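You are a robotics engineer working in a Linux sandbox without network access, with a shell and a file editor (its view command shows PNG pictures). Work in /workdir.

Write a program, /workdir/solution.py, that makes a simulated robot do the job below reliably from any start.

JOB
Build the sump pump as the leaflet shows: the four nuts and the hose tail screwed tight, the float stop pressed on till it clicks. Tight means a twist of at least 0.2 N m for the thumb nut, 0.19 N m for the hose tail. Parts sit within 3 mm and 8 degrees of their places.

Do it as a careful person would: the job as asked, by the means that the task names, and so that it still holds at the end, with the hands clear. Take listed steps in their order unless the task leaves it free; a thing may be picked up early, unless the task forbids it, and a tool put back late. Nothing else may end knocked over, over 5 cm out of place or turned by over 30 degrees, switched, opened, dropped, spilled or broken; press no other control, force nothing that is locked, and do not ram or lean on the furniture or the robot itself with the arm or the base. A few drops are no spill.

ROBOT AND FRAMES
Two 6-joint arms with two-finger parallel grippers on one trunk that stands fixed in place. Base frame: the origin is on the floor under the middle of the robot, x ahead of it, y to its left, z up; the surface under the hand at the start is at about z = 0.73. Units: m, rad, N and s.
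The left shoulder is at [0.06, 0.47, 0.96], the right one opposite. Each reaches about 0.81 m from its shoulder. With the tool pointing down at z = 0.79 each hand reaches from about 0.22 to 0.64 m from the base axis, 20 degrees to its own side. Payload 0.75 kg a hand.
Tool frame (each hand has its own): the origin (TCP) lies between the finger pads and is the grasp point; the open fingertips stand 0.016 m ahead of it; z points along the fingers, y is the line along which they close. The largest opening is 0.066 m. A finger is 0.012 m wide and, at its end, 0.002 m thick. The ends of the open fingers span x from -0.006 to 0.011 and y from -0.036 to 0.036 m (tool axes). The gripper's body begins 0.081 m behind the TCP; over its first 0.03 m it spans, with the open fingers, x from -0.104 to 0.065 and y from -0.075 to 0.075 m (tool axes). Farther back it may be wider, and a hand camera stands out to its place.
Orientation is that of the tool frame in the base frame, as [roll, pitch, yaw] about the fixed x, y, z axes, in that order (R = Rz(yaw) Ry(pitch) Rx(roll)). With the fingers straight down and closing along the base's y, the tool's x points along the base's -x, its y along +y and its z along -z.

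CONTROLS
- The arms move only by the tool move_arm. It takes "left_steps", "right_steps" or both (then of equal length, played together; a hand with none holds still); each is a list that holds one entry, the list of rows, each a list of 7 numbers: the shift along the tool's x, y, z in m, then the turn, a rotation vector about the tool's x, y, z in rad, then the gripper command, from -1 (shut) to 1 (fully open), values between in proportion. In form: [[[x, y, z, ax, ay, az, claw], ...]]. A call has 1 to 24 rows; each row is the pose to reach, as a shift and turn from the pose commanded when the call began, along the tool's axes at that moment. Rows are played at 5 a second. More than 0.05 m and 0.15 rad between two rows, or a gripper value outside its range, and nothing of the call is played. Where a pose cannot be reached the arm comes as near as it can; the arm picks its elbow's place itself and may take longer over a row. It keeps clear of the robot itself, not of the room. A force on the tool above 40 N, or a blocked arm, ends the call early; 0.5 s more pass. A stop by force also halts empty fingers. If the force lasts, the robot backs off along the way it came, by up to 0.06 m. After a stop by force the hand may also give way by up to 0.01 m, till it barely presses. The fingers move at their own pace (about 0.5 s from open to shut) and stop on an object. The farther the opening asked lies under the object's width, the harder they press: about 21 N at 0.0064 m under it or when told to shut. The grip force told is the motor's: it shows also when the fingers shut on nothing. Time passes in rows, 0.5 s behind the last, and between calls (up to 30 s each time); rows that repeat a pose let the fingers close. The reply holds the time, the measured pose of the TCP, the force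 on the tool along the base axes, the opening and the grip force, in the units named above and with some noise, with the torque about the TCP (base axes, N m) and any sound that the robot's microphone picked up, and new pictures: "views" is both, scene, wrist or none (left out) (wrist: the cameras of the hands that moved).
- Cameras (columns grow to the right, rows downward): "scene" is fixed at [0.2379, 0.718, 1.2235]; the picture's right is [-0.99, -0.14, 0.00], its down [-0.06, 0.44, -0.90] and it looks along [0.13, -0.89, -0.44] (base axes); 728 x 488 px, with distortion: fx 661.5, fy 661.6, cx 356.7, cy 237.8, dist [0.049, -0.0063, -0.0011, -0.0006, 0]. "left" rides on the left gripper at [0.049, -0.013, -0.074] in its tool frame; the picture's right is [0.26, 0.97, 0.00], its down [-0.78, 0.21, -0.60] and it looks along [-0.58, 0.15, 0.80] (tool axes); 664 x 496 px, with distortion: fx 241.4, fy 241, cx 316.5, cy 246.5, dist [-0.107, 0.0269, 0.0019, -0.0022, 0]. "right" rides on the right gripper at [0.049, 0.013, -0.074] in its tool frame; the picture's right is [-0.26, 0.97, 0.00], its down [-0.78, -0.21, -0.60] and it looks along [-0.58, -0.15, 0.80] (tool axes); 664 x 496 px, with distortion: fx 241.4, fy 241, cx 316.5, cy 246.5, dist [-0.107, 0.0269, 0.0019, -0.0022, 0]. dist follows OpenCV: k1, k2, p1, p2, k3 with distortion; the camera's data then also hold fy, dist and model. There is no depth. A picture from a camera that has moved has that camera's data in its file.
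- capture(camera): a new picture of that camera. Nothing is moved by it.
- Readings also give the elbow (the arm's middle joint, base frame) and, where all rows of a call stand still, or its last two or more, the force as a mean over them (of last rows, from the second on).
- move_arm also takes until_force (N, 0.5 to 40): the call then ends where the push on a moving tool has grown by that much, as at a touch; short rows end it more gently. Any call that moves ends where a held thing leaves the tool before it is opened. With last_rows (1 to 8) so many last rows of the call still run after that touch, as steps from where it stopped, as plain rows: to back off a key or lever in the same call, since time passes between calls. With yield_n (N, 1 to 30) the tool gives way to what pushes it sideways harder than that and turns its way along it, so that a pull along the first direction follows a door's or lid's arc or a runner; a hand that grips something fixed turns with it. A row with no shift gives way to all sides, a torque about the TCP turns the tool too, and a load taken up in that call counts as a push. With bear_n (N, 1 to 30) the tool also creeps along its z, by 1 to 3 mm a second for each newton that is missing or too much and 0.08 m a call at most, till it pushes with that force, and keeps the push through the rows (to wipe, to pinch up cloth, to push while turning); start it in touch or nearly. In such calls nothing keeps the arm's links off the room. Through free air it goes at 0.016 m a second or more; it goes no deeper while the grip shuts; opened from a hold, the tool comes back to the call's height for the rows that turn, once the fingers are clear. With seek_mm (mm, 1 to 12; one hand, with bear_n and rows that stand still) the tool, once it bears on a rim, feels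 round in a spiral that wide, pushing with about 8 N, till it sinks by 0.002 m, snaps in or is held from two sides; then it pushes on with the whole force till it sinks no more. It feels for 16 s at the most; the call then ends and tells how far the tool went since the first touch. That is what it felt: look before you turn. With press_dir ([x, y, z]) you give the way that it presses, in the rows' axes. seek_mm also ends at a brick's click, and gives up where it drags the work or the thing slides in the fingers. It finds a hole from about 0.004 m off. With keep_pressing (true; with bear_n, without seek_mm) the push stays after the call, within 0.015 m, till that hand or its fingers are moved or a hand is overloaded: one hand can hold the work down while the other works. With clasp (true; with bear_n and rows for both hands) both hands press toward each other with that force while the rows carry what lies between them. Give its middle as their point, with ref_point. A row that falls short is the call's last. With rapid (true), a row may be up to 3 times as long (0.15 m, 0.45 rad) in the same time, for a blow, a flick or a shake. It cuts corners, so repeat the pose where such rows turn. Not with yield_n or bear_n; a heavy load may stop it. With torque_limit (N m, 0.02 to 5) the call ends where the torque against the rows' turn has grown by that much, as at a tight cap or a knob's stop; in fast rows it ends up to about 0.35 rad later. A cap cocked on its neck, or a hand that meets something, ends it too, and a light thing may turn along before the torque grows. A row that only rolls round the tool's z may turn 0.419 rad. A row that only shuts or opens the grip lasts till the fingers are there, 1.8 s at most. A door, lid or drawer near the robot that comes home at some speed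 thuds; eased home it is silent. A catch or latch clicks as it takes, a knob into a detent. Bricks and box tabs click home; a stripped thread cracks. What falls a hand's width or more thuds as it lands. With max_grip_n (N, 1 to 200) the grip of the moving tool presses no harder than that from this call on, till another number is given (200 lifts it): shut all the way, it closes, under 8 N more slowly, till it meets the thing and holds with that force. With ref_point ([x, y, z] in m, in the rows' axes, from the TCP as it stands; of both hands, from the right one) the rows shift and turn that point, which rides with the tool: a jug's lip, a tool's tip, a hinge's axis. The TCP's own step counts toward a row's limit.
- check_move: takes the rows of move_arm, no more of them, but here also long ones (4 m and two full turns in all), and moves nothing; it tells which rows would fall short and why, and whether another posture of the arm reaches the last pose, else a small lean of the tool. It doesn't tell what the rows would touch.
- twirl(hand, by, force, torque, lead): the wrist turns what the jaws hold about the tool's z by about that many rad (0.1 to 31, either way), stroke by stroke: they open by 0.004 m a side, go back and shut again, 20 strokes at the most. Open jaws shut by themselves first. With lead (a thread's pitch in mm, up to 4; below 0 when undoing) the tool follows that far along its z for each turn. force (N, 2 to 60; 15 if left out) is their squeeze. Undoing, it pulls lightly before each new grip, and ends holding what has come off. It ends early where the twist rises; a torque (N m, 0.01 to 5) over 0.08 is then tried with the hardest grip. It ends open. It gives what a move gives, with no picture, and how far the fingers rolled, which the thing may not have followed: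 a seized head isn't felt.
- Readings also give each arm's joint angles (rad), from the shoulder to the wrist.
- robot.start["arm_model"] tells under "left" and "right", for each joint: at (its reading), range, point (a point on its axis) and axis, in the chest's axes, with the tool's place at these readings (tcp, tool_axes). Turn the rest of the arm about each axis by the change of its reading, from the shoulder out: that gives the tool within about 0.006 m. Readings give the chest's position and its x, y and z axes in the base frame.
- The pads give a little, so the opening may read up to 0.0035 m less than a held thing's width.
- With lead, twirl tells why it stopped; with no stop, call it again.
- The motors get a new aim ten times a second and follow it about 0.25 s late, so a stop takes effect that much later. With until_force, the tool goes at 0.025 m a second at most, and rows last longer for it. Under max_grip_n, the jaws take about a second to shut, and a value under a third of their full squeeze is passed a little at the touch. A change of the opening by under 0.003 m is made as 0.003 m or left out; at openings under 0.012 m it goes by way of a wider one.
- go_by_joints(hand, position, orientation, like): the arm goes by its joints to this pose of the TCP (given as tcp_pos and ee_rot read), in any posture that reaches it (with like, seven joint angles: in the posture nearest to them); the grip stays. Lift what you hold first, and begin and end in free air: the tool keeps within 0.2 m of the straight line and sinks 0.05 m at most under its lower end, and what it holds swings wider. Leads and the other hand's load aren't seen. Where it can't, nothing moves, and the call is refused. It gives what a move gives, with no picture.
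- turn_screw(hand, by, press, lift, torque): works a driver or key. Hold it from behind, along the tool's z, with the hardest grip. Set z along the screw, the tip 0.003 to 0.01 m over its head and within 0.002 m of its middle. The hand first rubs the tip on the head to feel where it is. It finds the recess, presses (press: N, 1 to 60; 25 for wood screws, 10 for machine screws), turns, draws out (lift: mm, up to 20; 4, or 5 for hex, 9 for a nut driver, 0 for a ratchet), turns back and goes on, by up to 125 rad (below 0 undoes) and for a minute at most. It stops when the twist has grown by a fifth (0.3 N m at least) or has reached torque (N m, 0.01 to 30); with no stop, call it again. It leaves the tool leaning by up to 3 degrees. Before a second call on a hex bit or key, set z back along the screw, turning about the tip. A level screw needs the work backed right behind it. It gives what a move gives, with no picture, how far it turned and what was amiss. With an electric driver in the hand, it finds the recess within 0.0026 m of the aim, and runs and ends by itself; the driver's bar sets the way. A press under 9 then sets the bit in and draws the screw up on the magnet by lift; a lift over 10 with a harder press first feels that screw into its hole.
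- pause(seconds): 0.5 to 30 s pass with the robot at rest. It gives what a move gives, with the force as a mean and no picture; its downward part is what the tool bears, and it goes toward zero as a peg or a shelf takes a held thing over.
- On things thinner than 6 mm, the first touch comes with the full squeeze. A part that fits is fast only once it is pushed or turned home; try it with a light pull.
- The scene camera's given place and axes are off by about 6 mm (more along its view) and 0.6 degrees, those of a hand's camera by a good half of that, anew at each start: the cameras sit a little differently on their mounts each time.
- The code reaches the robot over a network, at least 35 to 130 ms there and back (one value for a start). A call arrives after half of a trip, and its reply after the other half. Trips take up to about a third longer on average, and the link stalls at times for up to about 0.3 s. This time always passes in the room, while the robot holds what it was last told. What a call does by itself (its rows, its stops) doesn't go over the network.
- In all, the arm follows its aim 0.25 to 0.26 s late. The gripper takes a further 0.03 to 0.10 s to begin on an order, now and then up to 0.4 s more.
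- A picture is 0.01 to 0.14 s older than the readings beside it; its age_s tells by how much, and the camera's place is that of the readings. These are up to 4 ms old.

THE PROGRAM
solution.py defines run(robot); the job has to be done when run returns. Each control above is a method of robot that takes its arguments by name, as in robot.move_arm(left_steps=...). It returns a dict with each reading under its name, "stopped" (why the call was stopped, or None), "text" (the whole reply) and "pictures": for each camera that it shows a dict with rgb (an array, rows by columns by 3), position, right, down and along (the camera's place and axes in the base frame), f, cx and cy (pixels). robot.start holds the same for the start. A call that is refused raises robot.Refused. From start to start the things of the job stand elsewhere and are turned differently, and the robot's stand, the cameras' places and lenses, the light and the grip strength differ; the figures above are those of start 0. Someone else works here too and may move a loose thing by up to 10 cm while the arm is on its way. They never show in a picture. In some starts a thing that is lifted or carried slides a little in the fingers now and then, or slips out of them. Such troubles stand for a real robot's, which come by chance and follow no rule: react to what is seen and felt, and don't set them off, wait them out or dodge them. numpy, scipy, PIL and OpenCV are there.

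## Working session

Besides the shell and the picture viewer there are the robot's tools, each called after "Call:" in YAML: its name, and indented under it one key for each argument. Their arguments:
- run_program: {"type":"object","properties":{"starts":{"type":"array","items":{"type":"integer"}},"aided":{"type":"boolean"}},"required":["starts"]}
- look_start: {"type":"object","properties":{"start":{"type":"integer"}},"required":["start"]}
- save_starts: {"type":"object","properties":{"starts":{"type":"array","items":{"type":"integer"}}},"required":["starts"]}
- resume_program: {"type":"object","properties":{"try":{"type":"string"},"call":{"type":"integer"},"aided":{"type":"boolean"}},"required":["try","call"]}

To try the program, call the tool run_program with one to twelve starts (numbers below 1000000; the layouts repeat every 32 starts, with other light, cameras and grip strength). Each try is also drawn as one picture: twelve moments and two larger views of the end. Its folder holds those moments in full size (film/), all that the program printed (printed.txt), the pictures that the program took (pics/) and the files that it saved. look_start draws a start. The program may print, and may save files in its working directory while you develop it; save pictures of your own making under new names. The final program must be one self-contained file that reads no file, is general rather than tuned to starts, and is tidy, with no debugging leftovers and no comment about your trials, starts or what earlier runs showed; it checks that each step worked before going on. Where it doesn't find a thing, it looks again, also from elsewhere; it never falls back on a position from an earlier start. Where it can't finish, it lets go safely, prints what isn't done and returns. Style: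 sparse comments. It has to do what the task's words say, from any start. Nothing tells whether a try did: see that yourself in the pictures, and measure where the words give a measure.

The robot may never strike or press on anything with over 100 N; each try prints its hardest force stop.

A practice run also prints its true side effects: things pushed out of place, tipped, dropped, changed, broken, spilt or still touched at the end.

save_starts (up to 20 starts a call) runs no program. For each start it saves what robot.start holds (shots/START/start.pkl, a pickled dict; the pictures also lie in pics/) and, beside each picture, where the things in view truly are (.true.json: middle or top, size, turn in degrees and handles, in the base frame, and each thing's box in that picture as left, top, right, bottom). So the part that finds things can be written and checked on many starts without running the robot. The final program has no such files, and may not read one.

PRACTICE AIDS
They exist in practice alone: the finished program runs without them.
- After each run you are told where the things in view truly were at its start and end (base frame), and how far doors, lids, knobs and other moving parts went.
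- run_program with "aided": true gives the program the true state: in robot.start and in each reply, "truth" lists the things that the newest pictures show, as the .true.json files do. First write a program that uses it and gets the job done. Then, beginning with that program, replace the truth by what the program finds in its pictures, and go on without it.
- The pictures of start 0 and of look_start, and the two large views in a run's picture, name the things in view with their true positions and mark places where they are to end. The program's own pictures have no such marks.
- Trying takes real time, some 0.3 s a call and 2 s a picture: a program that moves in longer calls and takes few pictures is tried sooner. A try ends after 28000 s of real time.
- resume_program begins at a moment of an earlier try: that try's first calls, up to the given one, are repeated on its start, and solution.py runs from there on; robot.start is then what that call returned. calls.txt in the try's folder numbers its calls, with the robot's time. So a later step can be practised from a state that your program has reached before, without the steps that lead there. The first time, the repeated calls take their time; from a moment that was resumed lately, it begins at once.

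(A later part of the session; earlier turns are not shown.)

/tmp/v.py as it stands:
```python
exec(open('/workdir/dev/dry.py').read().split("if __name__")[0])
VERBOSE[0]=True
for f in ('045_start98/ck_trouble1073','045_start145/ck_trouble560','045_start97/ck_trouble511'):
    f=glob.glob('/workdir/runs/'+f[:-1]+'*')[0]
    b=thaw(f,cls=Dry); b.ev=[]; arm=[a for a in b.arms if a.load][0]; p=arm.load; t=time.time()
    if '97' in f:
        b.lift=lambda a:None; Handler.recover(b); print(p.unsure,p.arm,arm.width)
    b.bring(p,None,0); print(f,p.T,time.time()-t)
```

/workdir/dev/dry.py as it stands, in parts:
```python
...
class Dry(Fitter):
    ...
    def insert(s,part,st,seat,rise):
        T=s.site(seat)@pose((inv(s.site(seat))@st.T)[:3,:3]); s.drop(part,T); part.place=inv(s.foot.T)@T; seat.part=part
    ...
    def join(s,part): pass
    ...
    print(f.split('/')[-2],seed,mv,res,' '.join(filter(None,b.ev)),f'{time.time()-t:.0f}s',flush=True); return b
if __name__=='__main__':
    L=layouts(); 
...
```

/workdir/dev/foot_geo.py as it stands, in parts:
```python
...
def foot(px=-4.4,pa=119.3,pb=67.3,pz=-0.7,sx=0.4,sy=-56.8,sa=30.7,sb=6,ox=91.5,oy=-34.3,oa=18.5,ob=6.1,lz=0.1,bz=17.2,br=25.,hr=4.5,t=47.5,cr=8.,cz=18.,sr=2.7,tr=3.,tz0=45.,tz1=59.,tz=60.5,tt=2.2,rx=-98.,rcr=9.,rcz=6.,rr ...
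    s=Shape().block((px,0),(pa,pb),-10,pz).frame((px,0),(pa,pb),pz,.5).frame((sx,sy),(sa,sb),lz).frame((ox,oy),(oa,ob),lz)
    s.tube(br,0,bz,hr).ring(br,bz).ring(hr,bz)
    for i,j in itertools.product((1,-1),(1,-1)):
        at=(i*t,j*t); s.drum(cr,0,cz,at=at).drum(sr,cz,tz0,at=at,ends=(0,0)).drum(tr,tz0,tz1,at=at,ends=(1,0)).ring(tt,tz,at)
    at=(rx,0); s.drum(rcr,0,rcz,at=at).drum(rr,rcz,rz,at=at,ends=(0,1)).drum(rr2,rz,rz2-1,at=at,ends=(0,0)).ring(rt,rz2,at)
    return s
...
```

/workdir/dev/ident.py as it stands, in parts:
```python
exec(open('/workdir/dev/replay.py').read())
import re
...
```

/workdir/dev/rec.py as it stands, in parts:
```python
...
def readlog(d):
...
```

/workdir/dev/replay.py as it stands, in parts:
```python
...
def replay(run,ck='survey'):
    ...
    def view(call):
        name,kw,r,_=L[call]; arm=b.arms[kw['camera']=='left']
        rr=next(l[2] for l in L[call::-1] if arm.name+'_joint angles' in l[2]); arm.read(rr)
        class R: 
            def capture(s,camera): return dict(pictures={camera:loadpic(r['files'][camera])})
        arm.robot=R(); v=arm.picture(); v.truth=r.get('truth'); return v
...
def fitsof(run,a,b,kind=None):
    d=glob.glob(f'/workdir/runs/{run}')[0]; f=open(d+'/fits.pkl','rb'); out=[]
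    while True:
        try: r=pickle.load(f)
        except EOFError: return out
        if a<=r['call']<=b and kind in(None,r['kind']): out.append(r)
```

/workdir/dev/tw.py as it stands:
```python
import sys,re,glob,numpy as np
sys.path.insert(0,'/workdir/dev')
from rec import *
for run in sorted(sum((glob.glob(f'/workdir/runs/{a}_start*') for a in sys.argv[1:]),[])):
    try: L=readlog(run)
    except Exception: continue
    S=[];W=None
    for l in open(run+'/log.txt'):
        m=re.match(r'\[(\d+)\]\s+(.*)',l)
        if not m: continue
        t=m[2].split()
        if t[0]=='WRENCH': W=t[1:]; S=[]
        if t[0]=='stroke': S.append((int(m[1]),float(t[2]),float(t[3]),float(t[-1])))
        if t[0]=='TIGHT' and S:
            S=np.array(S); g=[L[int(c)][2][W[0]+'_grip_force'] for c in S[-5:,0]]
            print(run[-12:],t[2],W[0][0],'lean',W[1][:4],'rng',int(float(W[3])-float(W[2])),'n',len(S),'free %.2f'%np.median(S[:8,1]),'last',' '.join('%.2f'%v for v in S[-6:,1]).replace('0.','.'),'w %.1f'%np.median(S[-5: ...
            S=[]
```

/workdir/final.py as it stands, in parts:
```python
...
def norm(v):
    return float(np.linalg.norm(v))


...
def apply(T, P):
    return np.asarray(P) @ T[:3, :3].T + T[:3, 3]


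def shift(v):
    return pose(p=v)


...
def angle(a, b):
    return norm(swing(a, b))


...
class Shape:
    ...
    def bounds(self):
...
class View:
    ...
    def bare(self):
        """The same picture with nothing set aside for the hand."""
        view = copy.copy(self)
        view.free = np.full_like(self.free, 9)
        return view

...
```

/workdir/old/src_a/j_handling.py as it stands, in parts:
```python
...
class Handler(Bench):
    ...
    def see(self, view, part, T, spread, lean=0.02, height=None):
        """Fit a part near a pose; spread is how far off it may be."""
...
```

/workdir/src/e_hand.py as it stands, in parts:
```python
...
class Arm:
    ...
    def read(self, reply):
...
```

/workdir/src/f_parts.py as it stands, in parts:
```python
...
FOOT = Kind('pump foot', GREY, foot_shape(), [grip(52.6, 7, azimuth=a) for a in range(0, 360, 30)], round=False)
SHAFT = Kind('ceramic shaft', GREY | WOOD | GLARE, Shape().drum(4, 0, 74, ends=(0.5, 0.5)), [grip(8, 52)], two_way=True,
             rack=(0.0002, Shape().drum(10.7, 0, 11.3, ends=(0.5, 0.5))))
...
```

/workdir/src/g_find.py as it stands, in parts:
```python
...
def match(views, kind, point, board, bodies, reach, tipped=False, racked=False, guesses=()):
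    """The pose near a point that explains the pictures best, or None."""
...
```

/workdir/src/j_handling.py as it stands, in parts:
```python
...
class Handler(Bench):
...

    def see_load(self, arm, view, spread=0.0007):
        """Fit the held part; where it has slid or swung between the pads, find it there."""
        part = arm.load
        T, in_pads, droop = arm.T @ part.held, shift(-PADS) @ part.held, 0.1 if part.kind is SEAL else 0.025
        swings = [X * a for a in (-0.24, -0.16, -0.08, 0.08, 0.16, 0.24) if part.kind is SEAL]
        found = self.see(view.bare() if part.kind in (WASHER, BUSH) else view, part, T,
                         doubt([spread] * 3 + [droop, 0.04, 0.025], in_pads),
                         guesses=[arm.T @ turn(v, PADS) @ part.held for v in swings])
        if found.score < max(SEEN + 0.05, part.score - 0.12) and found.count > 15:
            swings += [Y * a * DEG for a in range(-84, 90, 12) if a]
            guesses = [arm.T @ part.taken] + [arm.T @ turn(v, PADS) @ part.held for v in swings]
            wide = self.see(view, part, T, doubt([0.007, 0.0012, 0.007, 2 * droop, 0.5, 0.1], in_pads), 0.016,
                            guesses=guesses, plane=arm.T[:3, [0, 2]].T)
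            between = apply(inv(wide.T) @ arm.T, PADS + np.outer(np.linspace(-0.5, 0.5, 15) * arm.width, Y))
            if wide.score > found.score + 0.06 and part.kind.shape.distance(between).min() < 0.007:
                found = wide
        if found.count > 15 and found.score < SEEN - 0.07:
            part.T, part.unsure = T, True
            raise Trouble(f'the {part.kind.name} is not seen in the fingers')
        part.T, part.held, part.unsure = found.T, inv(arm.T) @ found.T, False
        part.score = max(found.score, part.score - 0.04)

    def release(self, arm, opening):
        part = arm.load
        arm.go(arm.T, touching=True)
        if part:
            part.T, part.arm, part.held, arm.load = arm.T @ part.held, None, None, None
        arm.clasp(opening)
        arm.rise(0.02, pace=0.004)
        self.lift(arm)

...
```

```bash
cd /workdir; export OMP_NUM_THREADS=1 OPENBLAS_NUM_THREADS=1; sed -i 's/glob.glob(f.\/workdir\/runs\/{a}_start\*.)/glob.glob(f"\/workdir\/runs\/{a}*")/' dev/tw2.py dev/tw.py; python3 dev/tw2.py 041_start45 | sed 's/\.0,/,/g'; python3 dev/tw.py 041_start45; grep -A200 "^\[1282\]" runs/042_start45/log.txt | grep -v "see\|!!" | cut -c1-130 | head -60
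```

```text
[1282] slow 0.2 True roll -17.18 M -0.19 off [-1.4,0.7,-0.7] F [1.7, 0.5, 1.0] yaw (-171.0, 0.811)
[1290] slow 0.25 True roll -13.61 M -0.15 off [-0.4,0.5,0.] F [1.6, 1.0, 0.4] yaw (-171.0, 0.811)
[1298] slow 0.3 False roll 22.27 M 0.23 off [-0.6,-0.4,-0.5] F [1.0, 0.3, 0.4] yaw (-172.0, 0.811)
[1300] opened roll 22.72 M 0.01 off [0.,0.2,-0.6] F [0.0, -1.1, 0.3] yaw (-172.0, 0.811)
[1307] undone roll -22.12 M -0.17 off [-1.8,1.4,-6.] F [0.3, 1.0, -0.4] yaw (-146.0, 0.811)
[1312] fast 0.1 True roll -7.92 M -0.14 off [-0.5,0.1,-0.] F [0.0, 0.9, 1.1] yaw (-154.0, 0.811)
[1319] fast 0.1 True roll -16.83 M -0.07 off [-0.,0.3,1.3] F [-1.7, -0.1, 1.2] yaw (-145.0, 0.811)
[1327] undone roll -22.99 M -0.04 off [0.2,0.3,-1.] F [0.5, 1.0, 0.2] yaw (-99.0, 0.812)
[1332] fast 0.15 False roll 22.38 M 0.08 off [0.6,0.1,1.5] F [-2.2, -1.4, 1.8] yaw (-144.0, 0.811)
[1339] fast 0.15 True roll 4.69 M -0.28 off [0.2,-0.,-0.7] F [0.8, 0.1, 0.4] yaw (-170.0, 0.811)
[1345] undone roll -22.18 M -0.04 off [0.4,0.1,1.] F [-1.2, -0.7, 2.2] yaw (-125.0, 0.811)
[1351] fast 0.2 True roll 22.82 M -0.05 off [1.1,0.3,-0.4] F [0.0, 0.2, 1.0] yaw (-165.0, 0.811)
[1357] fast 0.2 True roll -16.23 M -0.08 off [0.4,0.2,0.9] F [-0.2, -0.1, 1.6] yaw (-152.0, 0.811)
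[1359] WRENCH thumb nut right -128.34 -64.17
[1366] start roll -0.02 M 0.03 off [0.,-0.2,0.7] F [0.7, 0.8, 0.4] yaw (-2.0, 0.811)
[1373] undo roll 20.03 M -0.26 off [-0.1,-0.5,-0.5] F [-1.7, -1.3, -0.4] yaw (-2.0, 0.811)
[1375] undo roll 16.82 M -0.27 off [-0.3,-0.5,-0.5] F [-2.6, -0.7, -0.2] yaw (-1.0, 0.811)
[1377] undo roll 13.13 M -0.25 off [-0.5,-0.4,-0.5] F [-2.0, -0.2, -0.2] yaw (-1.0, 0.811)
[1379] undo roll 9.92 M -0.31 off [-0.5,-0.3,-0.6] F [-2.5, -0.5, 0.5] yaw (2.0, 0.811)
[1381] undo roll 6.70 M -0.29 off [-0.5,-0.3,-0.6] F [-1.5, -0.9, 0.5] yaw (5.0, 0.811)
[1383] undo roll 2.84 M -0.23 off [-0.5,-0.2,-0.6] F [-1.9, -2.2, -0.9] yaw (9.0, 0.811)
[1385] undo roll -0.33 M -0.25 off [-0.4,-0.1,-0.6] F [-2.1, -2.1, 0.3] yaw (12.0, 0.811)
[1387] undo roll -4.27 M -0.17 off [-0.5,0.,-0.6] F [-1.5, -3.4, -0.1] yaw (16.0, 0.811)
[1389] undo roll -7.58 M -0.15 off [-0.5,0.,-0.6] F [-1.6, -1.0, 2.1] yaw (19.0, 0.811)
[1391] undo roll -11.40 M -0.12 off [-0.4,0.1,-0.6] F [-1.3, -2.5, 2.8] yaw (23.0, 0.811)
[1393] undo roll -14.73 M -0.16 off [-0.3,0.2,-0.6] F [-0.6, -1.5, 2.6] yaw (26.0, 0.811)
[1395] undo roll -18.13 M -0.11 off [-0.3,0.1,-0.6] F [-1.1, -1.5, 2.8] yaw (30.0, 0.811)
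[1397] redo roll -15.65 M 0.09 off [-0.4,0.2,-0.6] F [-3.0, -2.1, -0.1] yaw (27.0, 0.811)
[1399] redo roll -12.36 M 0.13 off [-0.4,0.2,-0.6] F [-1.9, -1.7, 0.6] yaw (24.0, 0.811)
[1401] redo roll -9.22 M 0.17 off [-0.4,0.,-0.7] F [-1.2, -0.7, 0.7] yaw (22.0, 0.811)
[1403] redo roll -5.30 M 0.18 off [-0.3,0.,-0.7] F [-1.7, -1.8, -0.7] yaw (20.0, 0.811)
[1405] redo roll -2.42 M 0.21 off [-0.3,-0.1,-0.7] F [-1.0, -1.9, -0.1] yaw (18.0, 0.811)
[1407] redo roll 0.74 M 0.18 off [-0.2,-0.2,-0.6] F [-0.9, -1.2, 0.0] yaw (16.0, 0.811)
[1409] redo roll 4.33 M 0.23 off [-0.,-0.3,-0.8] F [-0.9, -2.2, -0.3] yaw (13.0, 0.811)
[1411] redo roll 7.81 M 0.31 off [-0.1,-0.3,-0.7] F [-0.5, -1.6, -0.2] yaw (11.0, 0.811)
[1413] redo roll 11.35 M 0.27 off [0.,-0.4,-0.8] F [-0.8, -2.7, 0.4] yaw (8.0, 0.811)
[1415] redo roll 14.62 M 0.28 off [-0.1,-0.4,-0.8] F [-1.6, -1.5, 0.0] yaw (6.0, 0.811)
[1417] redo roll 18.04 M 0.28 off [-0.2,-0.6,-0.8] F [-0.9, -2.8, -0.5] yaw (5.0, 0.811)
[1419] redo roll 21.62 M 0.23 off [-0.1,-0.7,-0.8] F [-1.5, -1.8, 0.4] yaw (4.0, 0.811)
[1421] redo roll 25.43 M 0.21 off [-0.4,-0.9,-0.8] F [-2.1, -1.7, 0.0] yaw (4.0, 0.811)
[1423] redo roll 28.36 M 0.22 off [-1.1,-1.2,-1.] F [-0.2, -0.7, 1.9] yaw (4.0, 0.811)
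[1425] redo roll 32.14 M 0.18 off [-0.7,-1.3,-1.] F [-1.3, -2.2, 0.0] yaw (3.0, 0.811)
[1431] slow 0.1 True roll -21.40 M -0.22 off [0.3,-0.2,-0.8] F [-0.1, -1.1, 1.0] yaw (8.0, 0.811)
[1438] slow 0.15 True roll -17.28 M -0.19 off [0.6,-0.1,0.4] F [0.3, -0.7, 0.5] yaw (9.0, 0.811)
[1445] slow 0.2 True roll -15.36 M -0.26 off [1.3,-0.4,-0.4] F [-0.2, -0.9, 1.3] yaw (7.0, 0.811)
[1452] slow 0.25 True roll -8.02 M -0.19 off [-0.5,-0.2,-0.5] F [-0.3, 0.2, 0.9] yaw (4.0, 0.811)
[1460] slow 0.3 True roll 22.06 M 0.11 off [8.,2.4,-0.4] F [-0.8, -1.6, 1.7] yaw (3.0, 0.811)
[1462] opened roll 22.03 M 0.01 off [7.6,2.3,-0.4] F [0.7, 0.3, 0.2] yaw (3.0, 0.811)
[1468] undone roll -22.03 M -0.11 off [0.9,0.1,0.3] F [1.7, 1.8, -1.1] yaw (38.0, 0.811)
[1475] fast 0.1 True roll 11.65 M -0.27 off [-0.5,-0.3,0.4] F [-0.5, -0.2, 1.8] yaw (5.0, 0.811)
[1483] fast 0.1 True roll -16.97 M -0.27 off [-2.6,1.3,-0.] F [-1.9, -1.2, 0.8] yaw (6.0, 0.811)
[1491] undone roll -22.43 M -0.02 off [0.1,1.1,-0.8] F [-1.3, -1.1, -0.6] yaw (52.0, 0.811)
[1498] fast 0.15 False roll 22.32 M 0.22 off [0.6,0.5,0.4] F [1.1, 0.6, 0.2] yaw (14.0, 0.811)
[1505] fast 0.15 True roll -15.97 M -0.13 off [3.7,-0.2,-1.] F [1.7, 1.0, -0.6] yaw (-1.0, 0.811)
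[1511] undone roll -22.07 M -0.10 off [0.9,0.6,-0.7] F [0.9, 1.0, 3.9] yaw (37.0, 0.811)
[1516] fast 0.2 True roll 17.50 M -0.17 off [-1.1,-0.,-0.] F [-0.3, 0.5, 0.4] yaw (3.0, 0.811)
[1522] fast 0.2 True roll -4.87 M -0.11 off [9.4,0.1,-0.2] F [2.9, 0.3, 0.4] yaw (-3.0, 0.811)Traceback (most recent call last):
  File "/workdir/dev/tw2.py", line 14, in <module>
    if t[0]=='stroke': S.append((int(m[1]),float(t[2]),float(t[3]),float(t[-1])))
                                                                   ~~~~~^^^^^^^
ValueError: could not convert string to float: '1.5]'
Traceback (most recent call last):
  File "/workdir/dev/tw.py", line 13, in <module>
    if t[0]=='stroke': S.append((int(m[1]),float(t[2]),float(t[3]),float(t[-1])))
                                                                   ~~~~~^^^^^^^
ValueError: could not convert string to float: '1.5]'
```

```bash
cd /workdir; export OMP_NUM_THREADS=1 OPENBLAS_NUM_THREADS=1; sed -i 's/float(t\[-1\])))/0 if "]" in t[-1] else float(t[-1])))/' dev/tw2.py dev/tw.py; python3 dev/tw2.py 041_start45 | sed 's/\.0,/,/g'; python3 dev/tw.py 041_start45; python3 dev/tw2.py 040 041 043 045 046 | awk '{print $1,$4,$6,$8,$10,$12,$14,$16}' | sort -k8 -n | column -t | awk '{printf "%s | ", $0; if (NR%2==0) print ""}' | sed 's/  */ /g' | head -70
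```

```text
/041_start45 r lean 0.00 n 38 last 0.35 max 0.60 g 25 z0 0.817 diff 17 relfoot 263 [15, 15, 15, -8, -32, -2.0]
/041_start45 r lean 0.00 n 38 last 0.20 max 0.24 g 25 z0 0.817 diff 65 relfoot 93 [-108, -108, -108, -145, 176, -173.0]
/041_start45 nut r lean 0.00 rng 64 n 38 free 0.07 last .03 .03 .27 .23 .60 .28 w 24.5 g 25 turned 0 left -0.51
/041_start45 nut r lean 0.00 rng 60 n 40 free 0.07 last .05 .07 .16 .19 .15 .27 w 24.5 g 25 turned 0 left 0.54
/041_start45 nut r lean 0.00 rng 64 n 38 free 0.06 last .03 .02 .16 .22 .24 .19 w 24.5 g 25 turned 0 left 0.48
/041_start45 nut r lean 0.00 rng 64 n 38 free 0.06 last .07 .05 .23 .27 .24 .20 w 24.5 g 25 turned 0 left -0.23
/041_start45 tail r lean 0.00 rng 164 n 10 free 0.08 last .06 .05 .23 .32 .33 .23 w 21.9 g 25 turned 0 left -0.27bash: column: command not found
```

```bash
cd /workdir; export OMP_NUM_THREADS=1 OPENBLAS_NUM_THREADS=1; cat > dev/tw3.py <<'E'
import sys,re,glob,numpy as np,pickle
sys.path.insert(0,'/workdir/dev')
from rec import *
R=[]
for run in sorted(sum((glob.glob(f"/workdir/runs/{a}*") for a in sys.argv[1:]),[])):
    try: L=readlog(run)
    except Exception: continue
    S=[];W=None;k=0;first={}
    def tr(c,name): return [t for t in L[c][2].get('truth') or [] if t['name']==name]
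    for l in open(run+'/log.txt'):
        m=re.match(r'\[(\d+)\]\s+(.*)',l)
        if not m: continue
        t=m[2].split()
        if t[0]=='checkpoint' and t[1].endswith('nut'): k=int(t[1][:2])-10
        if t[0]=='WRENCH': W=t[1:]; S=[]; c0=int(m[1])
        if t[0]=='stroke': S.append((int(m[1]),float(t[2]),float(t[3])))
        if t[0]=='TIGHT' and S and t[2]=='nut':
            S=np.array(S); c1=int(m[1]); p=np.array(L[int(S[-1,0])][2][W[0]+'_tcp_pos'])
            Y=[];F=None
            for c in range(c0-8,len(L)):
                if L[c][0]!='capture': continue
                n=[x for x in tr(c,'thumb nut') if np.linalg.norm(np.array(x['centre'][:2])-p[:2])<0.03 and x['centre'][2]>0.8]
                f=tr(c,'pump foot'); F=f[0]['yaw'] if f else F
                if n and F is not None: Y.append((n[0]['yaw']-F,n[0]['centre'][2]))
                if c>c1 and len(Y)>1 and Y[-1][1]<0.8125: break
            g=L[int(S[-1,0])][2][W[0]+'_grip_force']
            if len(Y)>1 and Y[0][1]>0.8155 and Y[-1][1]<0.8125: R.append((k,(Y[0][0]-Y[-1][0]+90)%360-90,run[-12:].strip('/'),W[0][0],float(W[1]),len(S),np.mean(S[-4:,1]),S[-8:,1].max(),g))
            S=[]
pickle.dump(R,open('/tmp/tw3.pkl','wb'))
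for k in range(4):
    print('stud',k,' '.join(f'{r[1]:.0f}({r[6]*100:.0f},g{r[8]:.0f},l{r[4]:.0f})' for r in sorted(R) if r[0]==k))
E
python3 dev/tw3.py 040 041 043 044 045 046 047
```

```text
stud 0 -4(17,g26,l10) 0(30,g24,l0) 1(18,g33,l10) 2(16,g27,l0) 5(32,g27,l0) 6(30,g33,l0) 8(38,g32,l0) 10(32,g32,l0) 10(28,g33,l0) 13(19,g25,l11) 13(25,g25,l0) 15(15,g22,l0) 16(14,g27,l7) 17(34,g25,l0) 20(22,g33,l15) 21(17,g33,l0) 24(17,g33,l0) 24(22,g33,l10) 26(31,g33,l0) 59(25,g30,l0) 62(18,g33,l0) 64(32,g33,l0) 64(28,g33,l0) 65(29,g33,l0) 66(20,g33,l0) 67(20,g33,l0) 68(25,g32,l0) 69(30,g33,l0) 263(3,g33,l17)
stud 1 0(24,g33,l0) 2(38,g28,l8) 4(22,g30,l0) 5(20,g33,l0) 6(22,g26,l0) 7(29,g33,l0) 8(23,g33,l0) 10(14,g24,l0) 10(31,g33,l0) 16(22,g33,l0) 17(26,g27,l0) 18(35,g32,l0) 18(24,g32,l0) 20(18,g33,l0) 23(34,g33,l0) 23(31,g33,l0) 23(30,g33,l0) 25(19,g33,l0) 28(23,g33,l0) 52(14,g22,l0) 53(23,g25,l0) 63(30,g33,l0) 65(29,g33,l0)
stud 2 -23(13,g33,l36) -2(22,g28,l10) 4(22,g24,l0) 4(22,g22,l0) 5(22,g30,l0) 10(17,g33,l0) 11(35,g33,l0) 11(26,g23,l5) 12(34,g33,l0) 13(47,g33,l3) 13(16,g23,l7) 14(32,g32,l0) 20(33,g33,l7) 23(24,g33,l0) 23(16,g33,l0) 25(20,g33,l0) 25(34,g33,l0) 26(29,g33,l0) 27(32,g33,l0) 29(35,g33,l0) 29(33,g33,l5) 29(36,g32,l0) 59(38,g33,l0) 59(16,g32,l2) 64(20,g25,l0) 69(26,g27,l0) 70(28,g33,l0) 72(22,g33,l0) 80(17,g33,l0)
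stud 3 -4(21,g22,l11) -3(21,g26,l11) -2(22,g25,l10) 3(15,g24,l10) 5(24,g31,l10) 7(31,g33,l0) 10(20,g26,l0) 10(18,g29,l0) 11(18,g33,l0) 14(38,g33,l0) 15(90,g33,l0) 15(24,g32,l11) 16(24,g33,l0) 16(18,g30,l10) 17(30,g25,l0) 18(24,g33,l10) 18(28,g27,l0) 18(23,g23,l10) 19(34,g29,l11) 23(20,g33,l11) 24(25,g32,l10) 25(30,g34,l10) 74(34,g33,l0) 84(21,g33,l11)
```

```bash
cd /workdir; export OMP_NUM_THREADS=1 OPENBLAS_NUM_THREADS=1; python3 - <<'E'
import sys,re,glob,numpy as np; sys.path.insert(0,'/workdir/dev')
from rec import *
from scipy.spatial.transform import Rotation
for run in sorted(glob.glob('/workdir/runs/047_start*')):
    L=readlog(run); out={}
    for c in range(2,len(L)):
        name,a,r=L[c][:3]
        if name!='move_arm': continue
        for n in ('left','right'):
            if n+'_steps' not in a or n+'_joint angles' not in L[c-1][2]: continue
            d=r[n+'_joint angles'][6]-L[c-1][2][n+'_joint angles'][6]
            rows=np.array(a[n+'_steps'][0])
            if abs(d)>0.15 and a.get('rapid') and rows[-1,6]>-0.5:
                z=Rotation.from_euler('xyz',r[n+'_ee_rot']).as_matrix()[:,2]
                out.setdefault((n,np.sign(rows[-1,5])),[]).append(-np.array(r[n+'_moment'])@z)
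    print(run[-3:],' '.join(f'{k[0][0]}{k[1]:+.0f}: {np.mean(v):.3f}±{np.std(v):.3f}({len(v)})' for k,v in sorted(out.items())))
E
```

```text
113 r-1: -0.022±0.022(57)
161 l-1: -0.021±0.020(34) r-1: -0.020±0.027(59)
162 r-1: -0.022±0.023(39)
164 l-1: -0.022±0.018(18) r-1: -0.016±0.019(26)
165 r-1: -0.024±0.021(40)
172 l-1: -0.031±0.021(45) r-1: -0.030±0.023(39)
174 r-1: -0.028±0.024(53)
175 r-1: -0.021±0.024(44)
183 r-1: -0.025±0.023(64)
184 
187 
191 r-1: -0.024±0.024(70)
```

```bash
cd /workdir; export OMP_NUM_THREADS=1 OPENBLAS_NUM_THREADS=1; python3 dev/tw.py 047 044 046 | grep tail
```

```text
044_start102 tail r lean 0.00 rng 164 n 20 free 0.06 last .09 .18 .23 .21 .23 .22 w 22.1 g 23 turned 21 left -0.08
044_start103 tail r lean 0.00 rng 164 n 20 free 0.07 last .07 .21 .33 .33 .35 .31 w 21.6 g 33 turned 21 left -0.44
044_start105 tail r lean 0.00 rng 164 n 20 free 0.07 last .03 .28 .29 .24 .32 .30 w 21.8 g 33 turned 21 left -0.52
044_start112 tail l lean 0.00 rng 164 n 21 free 0.08 last .14 .19 .26 .26 .25 .22 w 22.0 g 25 turned 22 left -0.22
044_start115 tail r lean 0.00 rng 164 n 20 free 0.06 last .06 .37 .26 .36 .34 .31 w 21.6 g 33 turned 21 left -0.44
044_start117 tail r lean 0.00 rng 164 n 20 free 0.09 last .03 .20 .33 .38 .27 .34 w 22.0 g 27 turned 21 left 0.23
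044_start118 tail r lean 0.00 rng 164 n 20 free 0.08 last .08 .31 .38 .35 .39 .38 w 21.8 g 33 turned 21 left -0.20
044_start121 tail r lean 0.00 rng 164 n 20 free 0.08 last .04 .19 .26 .24 .20 .23 w 21.9 g 30 turned 21 left -0.07
044_start122 tail r lean 0.00 rng 164 n 20 free 0.07 last .04 .27 .23 .25 .24 .24 w 21.8 g 27 turned 21 left 0.14
/044_start96 tail r lean 0.00 rng 164 n 20 free 0.08 last .07 .23 .19 .21 .23 .25 w 22.1 g 24 turned 21 left -0.38
/044_start99 tail r lean 0.00 rng 164 n 20 free 0.08 last .07 .32 .30 .29 .34 .34 w 21.9 g 33 turned 21 left -0.80
046_start130 tail r lean 0.00 rng 164 n 20 free 0.08 last .08 .32 .31 .29 .31 .34 w 21.9 g 32 turned 21 left -0.02
046_start132 tail r lean 0.00 rng 164 n 20 free 0.07 last .06 .24 .27 .25 .31 .25 w 21.7 g 33 turned 21 left 0.55
046_start133 tail r lean 4.00 rng 164 n 20 free 0.11 last .10 .22 .41 .39 .33 .38 w 21.9 g 33 turned 21 left -0.22
046_start142 tail r lean 0.00 rng 164 n 21 free 0.10 last .04 .26 .35 .36 .38 .36 w 21.8 g 31 turned 22 left 0.12
047_start113 tail r lean 0.00 rng 164 n 20 free 0.07 last .08 .21 .21 .25 .20 .24 w 22.1 g 22 turned 21 left 0.58
047_start161 tail r lean 0.00 rng 164 n 20 free 0.08 last .06 .23 .23 .22 .24 .26 w 21.9 g 24 turned 21 left 0.56
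047_start162 tail r lean 0.00 rng 164 n 21 free 0.10 last .07 .21 .27 .23 .26 .28 w 21.8 g 33 turned 22 left 0.37
047_start164 tail r lean 0.00 rng 164 n 20 free 0.08 last .07 .41 .33 .34 .34 .35 w 21.6 g 33 turned 21 left -0.23
047_start165 tail r lean 4.00 rng 164 n 20 free 0.11 last .07 .37 .39 .37 .33 .36 w 21.8 g 33 turned 21 left 0.14
047_start172 tail r lean 0.00 rng 164 n 20 free 0.09 last .08 .23 .26 .20 .23 .23 w 21.8 g 26 turned 21 left -0.31
047_start174 tail r lean 0.00 rng 164 n 20 free 0.07 last .10 .20 .31 .25 .30 .29 w 22.1 g 25 turned 21 left 0.79
047_start175 tail r lean 4.00 rng 164 n 21 free 0.11 last .13 .22 .33 .30 .33 .24 w 22.0 g 33 turned 22 left 0.16
047_start183 tail r lean 3.00 rng 164 n 20 free 0.09 last .09 .24 .25 .21 .23 .26 w 22.0 g 27 turned 21 left 0.66
047_start191 tail r lean 0.00 rng 164 n 20 free 0.08 last .07 .20 .23 .22 .20 .21 w 22.1 g 23 turned 21 left 0.43
```

```bash
cd /workdir; cat dev/hooks.py; cat dev/replay.py; cat dev/ed.py; cat dev/build.py; cat dev/lib.py
```

```text
import time as _time
_LOG=[None]; _T0=_time.time()
def _fmt(x): return (np.array2string(x,precision=1,suppress_small=True,max_line_width=300,separator=',').replace(' ','') if isinstance(x,np.ndarray) else f'{x:.2f}' if isinstance(x,float) else str(x))
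_ROBOT=[None]
def log(*a):
    r=_ROBOT[0]
    if r is None:
        if VERBOSE[0]: print(*map(_fmt,a))
        return
    if _LOG[0] is None: _LOG[0]=open('log.txt','w')
    print(f'[{r.calls}]',*map(_fmt,a),file=_LOG[0],flush=True)
VERBOSE=[True]
def note(arm,reply):
    ex=[l for l in reply['text'].split('\n') if not l.startswith(('left_','right_','chest','t:','left joints','right joints','left:','right:','stops so far')) and l.strip()]
    if ex or reply['stopped']: log('   !!',arm.name,'; '.join(ex)[:230])
def devrobot(robot):
    r=Rec(robot); _ROBOT[0]=r; return r
_SH=[0]
def shot(view,part,found,others=()):
    if _ROBOT[0] is None: return
    os.makedirs('fits',exist_ok=True); _SH[0]+=1
    with open('fits.pkl','ab') as f: pickle.dump(dict(call=_ROBOT[0].calls,kind=part.kind.name,P=found.T,score=found.score,**packview(view)),f)
    try: Image.fromarray(overlay(view,[(part.shape,found.T)],s=330,pad=25,others=others,gain=1.5)).save(f"fits/{_ROBOT[0].calls:04d}_{_SH[0]:03d}_{part.kind.name.split()[-1]}.jpg",quality=88)
    except Exception as e: log('shot failed',e)
def show(part,m):
    def st(s): return '-' if s is None else f"{s.arm.name} {s.cost:.1f} at {_fmt(s.T[:3,3]*1e3)} grasp {angle((inv(s.T)@s.tool)[:3,2],-Z)/DEG:.0f} lean {angle(s.tool[:3,2],-Z)/DEG:.0f} w {s.width*1e3:.0f}"
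    log('PLAN',part.kind.name,None if m is None else f"{m.cost:.1f} {'direct' if m.direct else 'relay'} take {st(m.take)} put {st(m.put)}")
KINDS={k.name:k for k in list(globals().values()) if isinstance(k,Kind)}
_SHARED={**{'S'+n:k.shape for n,k in KINDS.items()},**{'R'+n:k.racked for n,k in KINDS.items() if k.rack},**{'K'+n:k for n,k in KINDS.items()}}
_IDS={id(v):k for k,v in _SHARED.items()}
class _P(pickle.Pickler):
    def persistent_id(s,o):
        if id(o) in _IDS: return _IDS[id(o)]
        if isinstance(o,Rec): return 'robot'
        if isinstance(o,View): return 'view'
        if isinstance(o,type) and o.__name__ in globals() and globals()[o.__name__] is o and o.__module__ not in('builtins',) and not o.__module__.startswith(('numpy','scipy')): return 'C'+o.__name__
def checkpoint(b,tag):
    r=_ROBOT[0]
    if r is None: return
    log('checkpoint',tag,'call',r.calls,'t',b.arms[0].reply['t'] if b.arms[0].reply['t']>b.arms[1].reply['t'] else b.arms[1].reply['t'],'real',int(_time.time()-_T0),'cpu',int(_time.process_time()))
    st={k:v for k,v in b.__dict__.items() if k!='troubles'}
    with open(f'ck_{tag}.pkl','wb') as f: _P(f).dump((r.calls,st))
    pickle.dump(TRUTH,open('truth.pkl','wb'))
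def thaw(path,r=None,cls=None):
    class U(pickle.Unpickler):
        def persistent_load(s,p): return r if p=='robot' else None if p=='view' else _SHARED[p] if p in _SHARED else globals()[p[1:]]
    calls,st=U(open(path,'rb')).load(); cls=cls or Fitter; b=cls.__new__(cls); b.__dict__.update(st); b.troubles=(Trouble,)
    if r: r.calls=calls; b.troubles=(Trouble,r.Refused)
    return b
def restore(robot,path): return thaw(path,devrobot(robot))
TRUTH=[]
def truly(kind,T):
    r=_ROBOT[0]
    if r is None or not r.truth: return ''
    lo,hi=kind.shape.bounds(); m=apply(T,(lo+hi)/2); c=[t for t in (r.truth if kind is None else r.known.values()) if t['name']==('stop' if kind is STOP and t['name']=='stop' else kind.name)]
    c=[t for t in r.truth if t['name'] in (kind.name,'stop'*(kind is STOP))] or c
    if not c: return ''
    t=min(c,key=lambda t:norm(m-t['centre'])); d=(m-t['centre'])*1e3
    return f"| err {d[0]:.1f},{d[1]:.1f},{d[2]:.1f} tilt {angle(T[:3,2],Z)/DEG:.1f}/{t['tilt']}"+('' if kind.round else f" yaw {heading(T[:3,0])/DEG:.0f}/{t['yaw']}")
PROBE=[()]
def probe(arm,q,half,opening,tight):
    for lim in PROBE[0] if tight else ():
        arm.clasp(opening); arm.play([q+np.r_[np.zeros(5),-half]],touching=True,rapid=True); arm.clasp(0)
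        try: arm.play([q+np.r_[np.zeros(5),r] for r in np.linspace(-half,half,7)[1:]],touching=True,torque_limit=lim); hit=False
        except Trouble as e: hit=True
        log('PROBE',lim,hit,-arm.moment@arm.T[:3,2],'grip',arm.reply[arm.name+'_grip_force'],'roll',(arm.q[5]-q[5]+half)/DEG)
        if not hit: break
exec(open('/workdir/dev/xarm.py').read())
def replay(run,ck='survey'):
    d=glob.glob(f'/workdir/runs/{run}')[0]; L=readlog(d); b=thaw(d+f'/ck_{ck}.pkl'); views={}
    def view(call):
        name,kw,r,_=L[call]; arm=b.arms[kw['camera']=='left']
        rr=next(l[2] for l in L[call::-1] if arm.name+'_joint angles' in l[2]); arm.read(rr)
        class R: 
            def capture(s,camera): return dict(pictures={camera:loadpic(r['files'][camera])})
        arm.robot=R(); v=arm.picture(); v.truth=r.get('truth'); return v
    return b,L,view
def caps(L,a,b): return [k for k in range(a,min(b+1,len(L))) if L[k][0]=='capture']
def tru(v,kind,T):
    class R2: truth=v.truth; known={}; calls=0
    _ROBOT[0]=R2; r=truly(kind,T); _ROBOT[0]=None; return r
def fitsof(run,a,b,kind=None):
    d=glob.glob(f'/workdir/runs/{run}')[0]; f=open(d+'/fits.pkl','rb'); out=[]
    while True:
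        try: r=pickle.load(f)
        except EOFError: return out
        if a<=r['call']<=b and kind in(None,r['kind']): out.append(r)
def sub(f,a,b,n=1):
    f='/workdir/src/'+f if not f.startswith('/') else f
    s=open(f).read(); assert a in s,(f,a); assert n!=1 or s.count(a)==1,('ambiguous',f,a); open(f,'w').write(s.replace(a,b))
def between(f,a,b,new):
    f='/workdir/src/'+f; s=open(f).read(); i=s.index(a); j=s.index(b,i) if b else len(s); open(f,'w').write(s[:i]+new+s[j:])
import glob,re
s=''.join(open(f).read() for f in sorted(glob.glob('/workdir/src/*.py')))
s='\n'.join(l for l in s.split('\n') if not l.endswith('#D'))
open('/workdir/final.py','w').write(s); compile(s,'final','exec')
print(len(s.split('\n')),'lines;',sum(len(l)>120 for l in s.split('\n')),'too long')
import glob,json,pickle,sys,os,time
from PIL import Image,ImageDraw
for _f in sorted(glob.glob('/workdir/src/*.py')): exec(compile(open(_f).read(),_f,'exec'))
sys.path.insert(0,'/workdir/dev')
from mont import mont,zoom
np.set_printoptions(precision=2,suppress=True,linewidth=200)
def loadpic(path):
    p=json.load(open(path.replace('.png','.json'))); p['rgb']=np.array(Image.open(path).convert('RGB')); return p
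def load(path): 
    v=View(loadpic(path)); v.path=path; return v
def overlay(view,items,box=None,s=3,gain=1.3,pad=12,others=()):
    E=[Edges(view,sh,T,4,others) for sh,T in items]
    if box is None:
        uv=np.concatenate([e.uv for e in E]+[view.project(items[0][1][:3,3])[None]]); box=(*np.maximum(uv.min(0)-pad,0).astype(int),*np.minimum(uv.max(0)+pad,view.size).astype(int))
    box=tuple(int(b) for b in box)
    if s is None or s>20: s=max(1,int((s or 400)/max(box[2]-box[0],box[3]-box[1])))
    im=zoom(view.rgb,box,s,None,gain,step=1000); d=ImageDraw.Draw(im)
    for e in E:
        for (u,v),q,w in zip((e.uv+.5-box[:2])*s,e.support(),e.weight):
            if w>0.05: d.rectangle([u-.5,v-.5,u+.5,v+.5],fill=(0,255,0) if q>.4 else (255,0,255))
    return np.array(im)
def refine(make,g,obs,free,sigma,iters=8,spreads=None,gs=2.,verbose=True,tie=None):
    """obs: list of [view,T]; g dict of geometry"""
    g0=dict(g); g=dict(g)
    for it in range(iters):
        s=(spreads or [2,1.5,1.2,1,1,.8,.8,.8,.8,.8,.8,.8])[it]
        sh=make(**g); var=[make(**{**g,k:g[k]+1e-4}) for k in free]
        n=len(free)+6*len(obs); H=np.zeros((n,n)); b=np.zeros(n); sc=[]
        for i,(v,T) in enumerate(obs):
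            e=Edges(v,sh,T,int(2.5*s+2)); C=inv(v.T)@T; eye=inv(C)[:3,3]; sp=3.0*norm(eye-sh.middle)/v.f[0]
            J=np.zeros((len(e.P),n))
            for j,u in enumerate(var):
                P=u.outline(eye,sp)[0]
                if len(P)==len(sh.outline(eye,sp)[0]): J[:,j]=((P[e.index]-e.P)*e.J[:,:3]).sum(1)/1e-4
            o=len(free)+6*i; J[:,o:o+6]=e.J
            d,sure=e.match(np.zeros(len(e.P)),s); w=e.weight*sure
            H+=J.T@(J*w[:,None]); b+=J.T@(w*d); H[o:o+6,o:o+6]+=np.diag(np.asarray(sigma)**-2.); sc.append(e.weight@e.support()/e.weight.sum())
        if tie is not None:
            m=len(obs); G=np.concatenate([gap(obs[0][1],T) for v,T in obs]); W=np.kron(np.eye(m)-1/m,np.diag(np.asarray(tie)**-2.)); o=len(free); H[o:,o:]+=W; b[o:]-=W@G
        for j,k in enumerate(free): H[j,j]+=gs**-2; b[j]-=(g[k]-g0[k])*gs**-2
        x=np.linalg.solve(H,b)
        for j,k in enumerate(free): g[k]+=x[j]
        for i,o in enumerate(obs): o[1]=o[1]@step(x[len(free)+6*i:][:6])
    if verbose:
        sd=np.sqrt(np.diag(np.linalg.inv(H))); print(', '.join(f'{k}={g[k]:.2f}({sd[j]:.2f})' for j,k in enumerate(free))); print('scores',np.array(sc))
    return g
def dark_fingers(v):
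    m=np.ones(v.rgb.shape[:2],np.uint8)
    poly=[[(0,345),(241,217),(255,236),(225,430),(200,496),(0,496)],[(386,180),(664,204),(664,496),(500,496),(495,420),(387,208)],[(0,470),(664,455),(664,496),(0,496)]]
    if 'left' in v.path: poly=[[(0,215),(241,187),(240,218),(135,450),(130,496),(0,496)],[(391,240),(401,226),(664,352),(664,496),(440,496),(420,430)],[(0,455),(664,470),(664,496),(0,496)]]
    for p in poly: cv2.fillPoly(m,[np.array(p)],0)
    v.free=cv2.erode(m,np.ones((7,7),np.uint8)); return v
```

```bash
cd /workdir; export OMP_NUM_THREADS=1 OPENBLAS_NUM_THREADS=1; for r in runs/04[34567]_start*; do n=$(grep -c "TROUBLE.*shaft" $r/log.txt); [ $n -gt 0 ] && echo $r $(grep "TROUBLE.*shaft" $r/log.txt | cut -d' ' -f1,5- | head -4 | tr '\n' ';'); done; cat > dev/shaft.py <<'E'
exec(open('/workdir/dev/replay.py').read())
import re
VERBOSE[0]=False
def trial(run):
    d=glob.glob(f'/workdir/runs/{run}')[0]; b,L,view=replay(run,'near'); lines=open(d+'/log.txt').read().split('\n')
    c0=int(re.match(r'\[(\d+)',next(l for l in lines if 'checkpoint near' in l))[1]); cn=lambda l:int(re.match(r'\[(\d+)',l)[1])
    lines=[l for l in lines if l.startswith('[') and cn(l)>=c0]
    g=next(cn(l) for l in lines if '] grip' in l); e=next((cn(l) for l in lines if cn(l)>g and ('  left' in l or 'TROUBLE' in l or '] at ' in l)),g+30)
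    F=fitsof(run,c0,e); S=[f for f in F if f['kind']=='ceramic shaft']; P=[f for f in S if f['call']<g][-1]
    arm=b.arms[P['n']=='left']; arm.read(L[g][2]); part=next(p for p in b.parts if p.kind is SHAFT)
    held=inv(arm.T)@P['P']; ax=held[:3,2]; k=((TIP-held[:3,3])@ax); held=shift(-Y*(held[:3,3]+ax*k)[1])@held
    part.T,part.score,part.arm,part.width,part.shape,arm.load,part.held,part.taken=P['P'],P['score'],arm,arm.width,SHAFT.shape,part,held,held
    out=[]
    for i,c in enumerate(sorted({f['call'] for f in S if f['call']>g})):
        v=view(c); ft=[f for f in F if f['kind']=='pump foot' and f['call']<=c]
        if ft: b.foot.T=ft[-1]['P']
        try: b.see_load(arm,v,0.0012 if i==0 else 0.0007)
        except Trouble as t: out.append(str(t)); break
        t=[x for x in v.truth if x['name']=='ceramic shaft']; f=[x for x in v.truth if x['name']=='pump foot']
        if t and f and ft and ft[-1]['call']==c or (t and f and ft and c==e):
            lo,hi=FOOT.shape.bounds(); ef=apply(b.foot.T,(lo+hi)/2)-f[0]['centre']; es=part.middle-t[0]['centre']
            out.append((round(norm(es-ef)/MM,1),round(angle(part.T[:3,2],Z)/DEG),t[0]['tilt']))
    return out
if __name__=='__main__':
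    if sys.argv[1]!='-': exec(open(sys.argv[1]).read())
    A=[]
    for r in sorted(sum((glob.glob(f'/workdir/runs/{a}*') for a in sys.argv[2:]),[])):
        try: o=trial(r.split('/')[-1])
        except Exception as e: o=[repr(e)[:40]]
        print(r.split('/')[-1][2:].replace('_start','/'),' '.join(f'{x[0]}:{x[1]}/{x[2]}' if isinstance(x,tuple) else x for x in o),end=' | '); A+=[x for x in o if isinstance(x,tuple)]
    A=np.array(A); print('\nmean',A[:,0].mean(),'n>3',(A[:,0]>3).sum(),'tilt',abs(A[:,1]-A[:,2]).mean(),len(A))
E
time python3 dev/shaft.py - 044 046 047
```

```text
runs/043_start74 [104] shaft does not go in;
runs/043_start87 [107] shaft does not go in;
runs/045_start123 [263] shaft fell off;[291] missed the ceramic shaft;[376] missed the ceramic shaft;[539] shaft is not where it was;
runs/046_start155 [145] shaft is not seen in the fingers;[335] shaft is not where it was;
runs/047_start113 [87] shaft does not go in;
runs/047_start187 [85] shaft does not go in;[138] shaft fell off;[296] was found to move the ceramic shaft;[371] shaft is not where it was;
runs/047_start191 [156] shaft does not go in;
4/102 1.3:0/1 0.9:1/1 0.5:0/3 | 4/103 2.3:0/4 1.8:0/5 2.9:15/7 | 4/105 0.5:3/2 0.4:1/1 0.5:1/2 | 4/112 0.7:3/2 0.2:0/2 1.0:0/3 | 4/113 1.1:4/2 1.0:3/1 0.5:5/1 | 4/115 0.8:0/0 1.0:0/0 1.1:0/2 | 4/117 1.1:3/0 0.7:0/3 1.6:1/2 | 4/118 0.5:0/0 0.5:0/1 1.0:0/2 | 4/121 4.8:1/7 3.7:0/8 3.8:1/11 | 4/122 2.3:1/1 2.8:0/2 2.5:0/1 | 4/96 1.1:1/0 1.2:1/1 3.7:5/1 | 4/99 1.5:1/2 1.1:1/2 1.4:0/3 | 6/129 4.2:1/1 4.6:2/1 3.8:1/2 | 6/130 0.6:3/2 0.8:1/1 0.9:1/1 | 6/132 1.6:0/2 2.0:0/2 0.8:0/3 | 6/133 1.1:3/3 1.7:0/1 1.2:2/2 | 6/140 1.1:1/3 1.6:0/2 1.0:1/4 | 6/142 2.3:2/2 1.4:0/4 2.3:2/2 | 6/143 0.6:2/1 0.8:1/0 0.8:2/1 | 6/151 1.5:2/1 1.1:2/1 0.9:1/2 | 6/152 1.8:4/2 0.9:1/2 1.6:0/1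 | 6/155  | 6/159 1.2:1/3 1.2:1/2 0.4:1/1 | 6/177 1.5:2/1 1.2:0/2 0.6:0/2 | 7/113 2.4:1/3 2.6:1/3 0.8:2/3 | 7/161 0.6:1/2 1.5:0/1 1.6:1/2 | 7/162 1.5:1/3 1.5:0/3 1.3:1/2 | 7/164 1.0:0/0 0.8:0/0 1.2:0/1 | 7/165 1.0:0/2 0.9:0/2 0.9:1/3 | 7/172 1.1:3/2 1.1:1/1 1.1:1/4 | 7/174 1.0:0/3 1.2:0/3 0.8:1/3 | 7/175 2.2:0/3 1.5:0/3 1.4:1/3 | 7/183 3.2:2/3 2.9:2/1 2.8:2/1 | 7/184 1.0:3/1 0.7:1/2 0.9:1/2 | 7/187 3.4:0/3 3.6:1/4 3.6:1/4 | 7/191 2.6:1/2 2.4:1/3 1.5:4/5 | 
mean 1.5476190476190477 n>3 11 tilt 1.7809523809523808 105
real	0m18.585s
user	0m16.936s
sys	0m1.162s
```

```bash
cd /workdir; export OMP_NUM_THREADS=1 OPENBLAS_NUM_THREADS=1; mk(){ python3 - "$1" "$2" "$3" <<'E'
import sys,re,textwrap
s=open('/workdir/src/j_handling.py').read(); i=s.index('    def see_load'); j=s.index('    def release'); t=textwrap.dedent(s[i:j])
t=t.replace("    found = self.see(view.bare()","    swings += [Y*a for a in %s]\n    found = self.see(view.bare()"%sys.argv[1]).replace('[droop, 0.04, 0.025]','[droop, %s, 0.025]'%sys.argv[2])
open('/tmp/v.py','w').write(t+'\nHandler.see_load=see_load\n'+sys.argv[3].replace(';','\n'))
E
python3 dev/shaft.py /tmp/v.py 044 046 047 | tail -1; }
mk "(-.14,-.07,.07,.14)" 0.04 ""; mk "(-.14,-.07,.07,.14)" 0.08 ""; mk "()" 0.08 "";  mk "(-.15,-.1,-.05,.05,.1,.15)" 0.08 "s=Shape().drum(4,0,74,ends=(1,1.5));s.middle,s.paint=SHAFT.shape.middle,SHAFT.shape.paint;SHAFT.shape=s"; cat src/b_shape.py | sed -n 1,120p
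```

```text
mean 1.2923809523809526 n>3 4 tilt 1.561904761904762 105
mean 1.256190476190476 n>3 3 tilt 1.7714285714285714 105
mean 1.501904761904762 n>3 10 tilt 1.6952380952380952 105
mean 1.34 n>3 3 tilt 1.8476190476190477 105


# ---------------------------------------------------------------- shapes

class Shape:
    """A body made of upright tubes and blocks, with the edges that a camera can see of it. Built in mm."""

    def __init__(self):
        self.rings, self.walls, self.lines, self.tubes, self.blocks = [], [], [], [], []
        self.middle, self.paint, self.cache = np.zeros(3), 0, {}

    def ring(self, r, z, at=(0, 0), w=1.0, cord=0.0):
        self.rings.append((*at, z, r, cord, w))
        return self

    def wall(self, r, z0, z1, at=(0, 0), w=1.0, r1=None):
        self.walls.append((*at, z0, r, z1, r if r1 is None else r1, w))
        return self

    def tube(self, r, z0, z1, bore=0.0, at=(0, 0)):
        self.tubes.append((*at, z0, z1, bore, r))
        return self

    def drum(self, r, z0, z1, bore=0.0, at=(0, 0), w=1.0, ends=(1, 1)):
        self.tube(r, z0, z1, bore, at).wall(r, z0, z1, at, w)
        for z, end in zip((z0, z1), ends):
            if end:
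                self.ring(r, z, at, w * end)
                if bore:
                    self.ring(bore, z, at, w * end)
        return self

    def line(self, a, b, w=1.0):
        self.lines.append((*a, *b, w))
        return self

    def frame(self, at, half, z, w=1.0):
        c = [(at[0] + i * half[0], at[1] + j * half[1], z) for i, j in ((1, 1), (-1, 1), (-1, -1), (1, -1))]
        for k in range(4):
            self.line(c[k - 1], c[k], w)
        return self

    def block(self, at, half, z0, z1, yaw=0.0):
        self.blocks.append((*at, z0, z1, *half, yaw))
        return self

    def points(self, spacing):
        """Points along all edges; those of a wall or a cord lie on its axis, with its radius beside them."""
        runs = []

        def put(P, tangent, radius, weight, bend=0 * Z):
            ones = np.ones(len(P))
            runs.append((P * MM, unit(tangent + 0 * P), radius * MM * ones, weight * ones, bend / MM + 0 * P))

        def spread(length):
            n = max(1, int(length / spacing + 0.37))
            return (np.arange(n) + 0.5) / n

        for x, y, z, r, cord, w in self.rings:
            a = 2 * np.pi * spread(max(2 * np.pi * r, 8 * spacing))
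            c, s = np.cos(a), np.sin(a)
            put(np.c_[x + r * c, y + r * s, z + 0 * a], np.c_[-s, c, 0 * a], cord, w, np.c_[c, s, 0 * a] / -r)
        for x, y, z0, r0, z1, r1, w in self.walls:
            u = spread(abs(z1 - z0) * 0.7)
            for side in (1, -1):
                put(np.c_[x + 0 * u, y + 0 * u, z0 + u * (z1 - z0)], (side * (r1 - r0), 0, z1 - z0),
                    side * (r0 + u * (r1 - r0)), w)
        for *ends, w in self.lines:
            a, b = np.array(ends[:3]), np.array(ends[3:])
            put(a + spread(norm(b - a))[:, None] * (b - a), b - a, 0, w)
        return [np.concatenate(column) for column in zip(*runs)]

    def outline(self, eye, spacing):
        grade = int(np.clip(round(2 * np.log2(spacing / MM)), -1, 5))
        if grade not in self.cache:
            self.cache[grade] = self.points(2 ** (grade / 2))
        P, tangent, radius, weight, bend = self.cache[grade]
        P, tangent, weight = P.copy(), tangent.copy(), weight.copy()
        k = tangent[:, 2] == 0
        P[k] += unit(np.cross(tangent[k], eye - P[k])) * radius[k, None]
        k = ~k & (radius != 0)
        to_eye, r, t = eye - P[k], radius[k], tangent[k]
        flat = np.hypot(to_eye[:, 0], to_eye[:, 1]) + 1e-9
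        flare = np.sign(r) * t[:, 0] / t[:, 2]
        c = (abs(r) + flare * to_eye[:, 2]) / flat
        a = heading(to_eye.T) + np.sign(r) * np.arccos(np.clip(c, -1, 1))
        out = np.c_[np.cos(a), np.sin(a), 0 * a]
        P[k] += out * abs(r)[:, None]
        tangent[k] = out * flare[:, None] + Z
        weight[k] *= (abs(c) < 0.97) * np.minimum(1, 1.4 * flat / np.linalg.norm(to_eye, axis=1))
        return P, tangent, weight, bend

    def hides(self, eye, P, slack=0.25):
        """Which of the points the body hides from the eye."""
        P = P / MM
        D = eye / MM - P
        D[abs(D) < 1e-6] = 1e-6
        hidden = np.zeros(len(P), bool)
        (px, py, pz), (dx, dy, dz) = P.T[:, :, None], D.T[:, :, None]

        def slab(p, d, lo, hi, t0=0.0, t1=1.0):
            a, b = (lo + slack - p) / d, (hi - slack - p) / d
            return np.maximum(np.minimum(a, b), t0), np.minimum(np.maximum(a, b), t1)

        if self.tubes:
            x, y, z0, z1, bore, r = np.array(self.tubes).T
            t0, t1 = slab(pz, dz, z0, z1)
            a, b, c = dx * dx + dy * dy, (px - x) * dx + (py - y) * dy, (px - x) ** 2 + (py - y) ** 2
            t = np.minimum(np.maximum(-b / a, t0), t1)
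            far = np.maximum((a * t0 + 2 * b) * t0, (a * t1 + 2 * b) * t1) + c
            hidden |= ((t0 < t1) & ((a * t + 2 * b) * t + c < (r - slack) ** 2) & (far > (bore + slack) ** 2)).any(1)
        if self.blocks:
            x, y, z0, z1, ha, hb, yaw = np.array(self.blocks).T
            c, s = np.cos(yaw), np.sin(yaw)
            t0, t1 = slab(pz, dz, z0, z1)
            t0, t1 = slab((px - x) * c + (py - y) * s, dx * c + dy * s + 1e-9, -ha, ha, t0, t1)
            t0, t1 = slab((py - y) * c - (px - x) * s, dy * c - dx * s + 1e-9, -hb, hb, t0, t1)
            hidden |= (t0 < t1).any(1)
        return hidden
```

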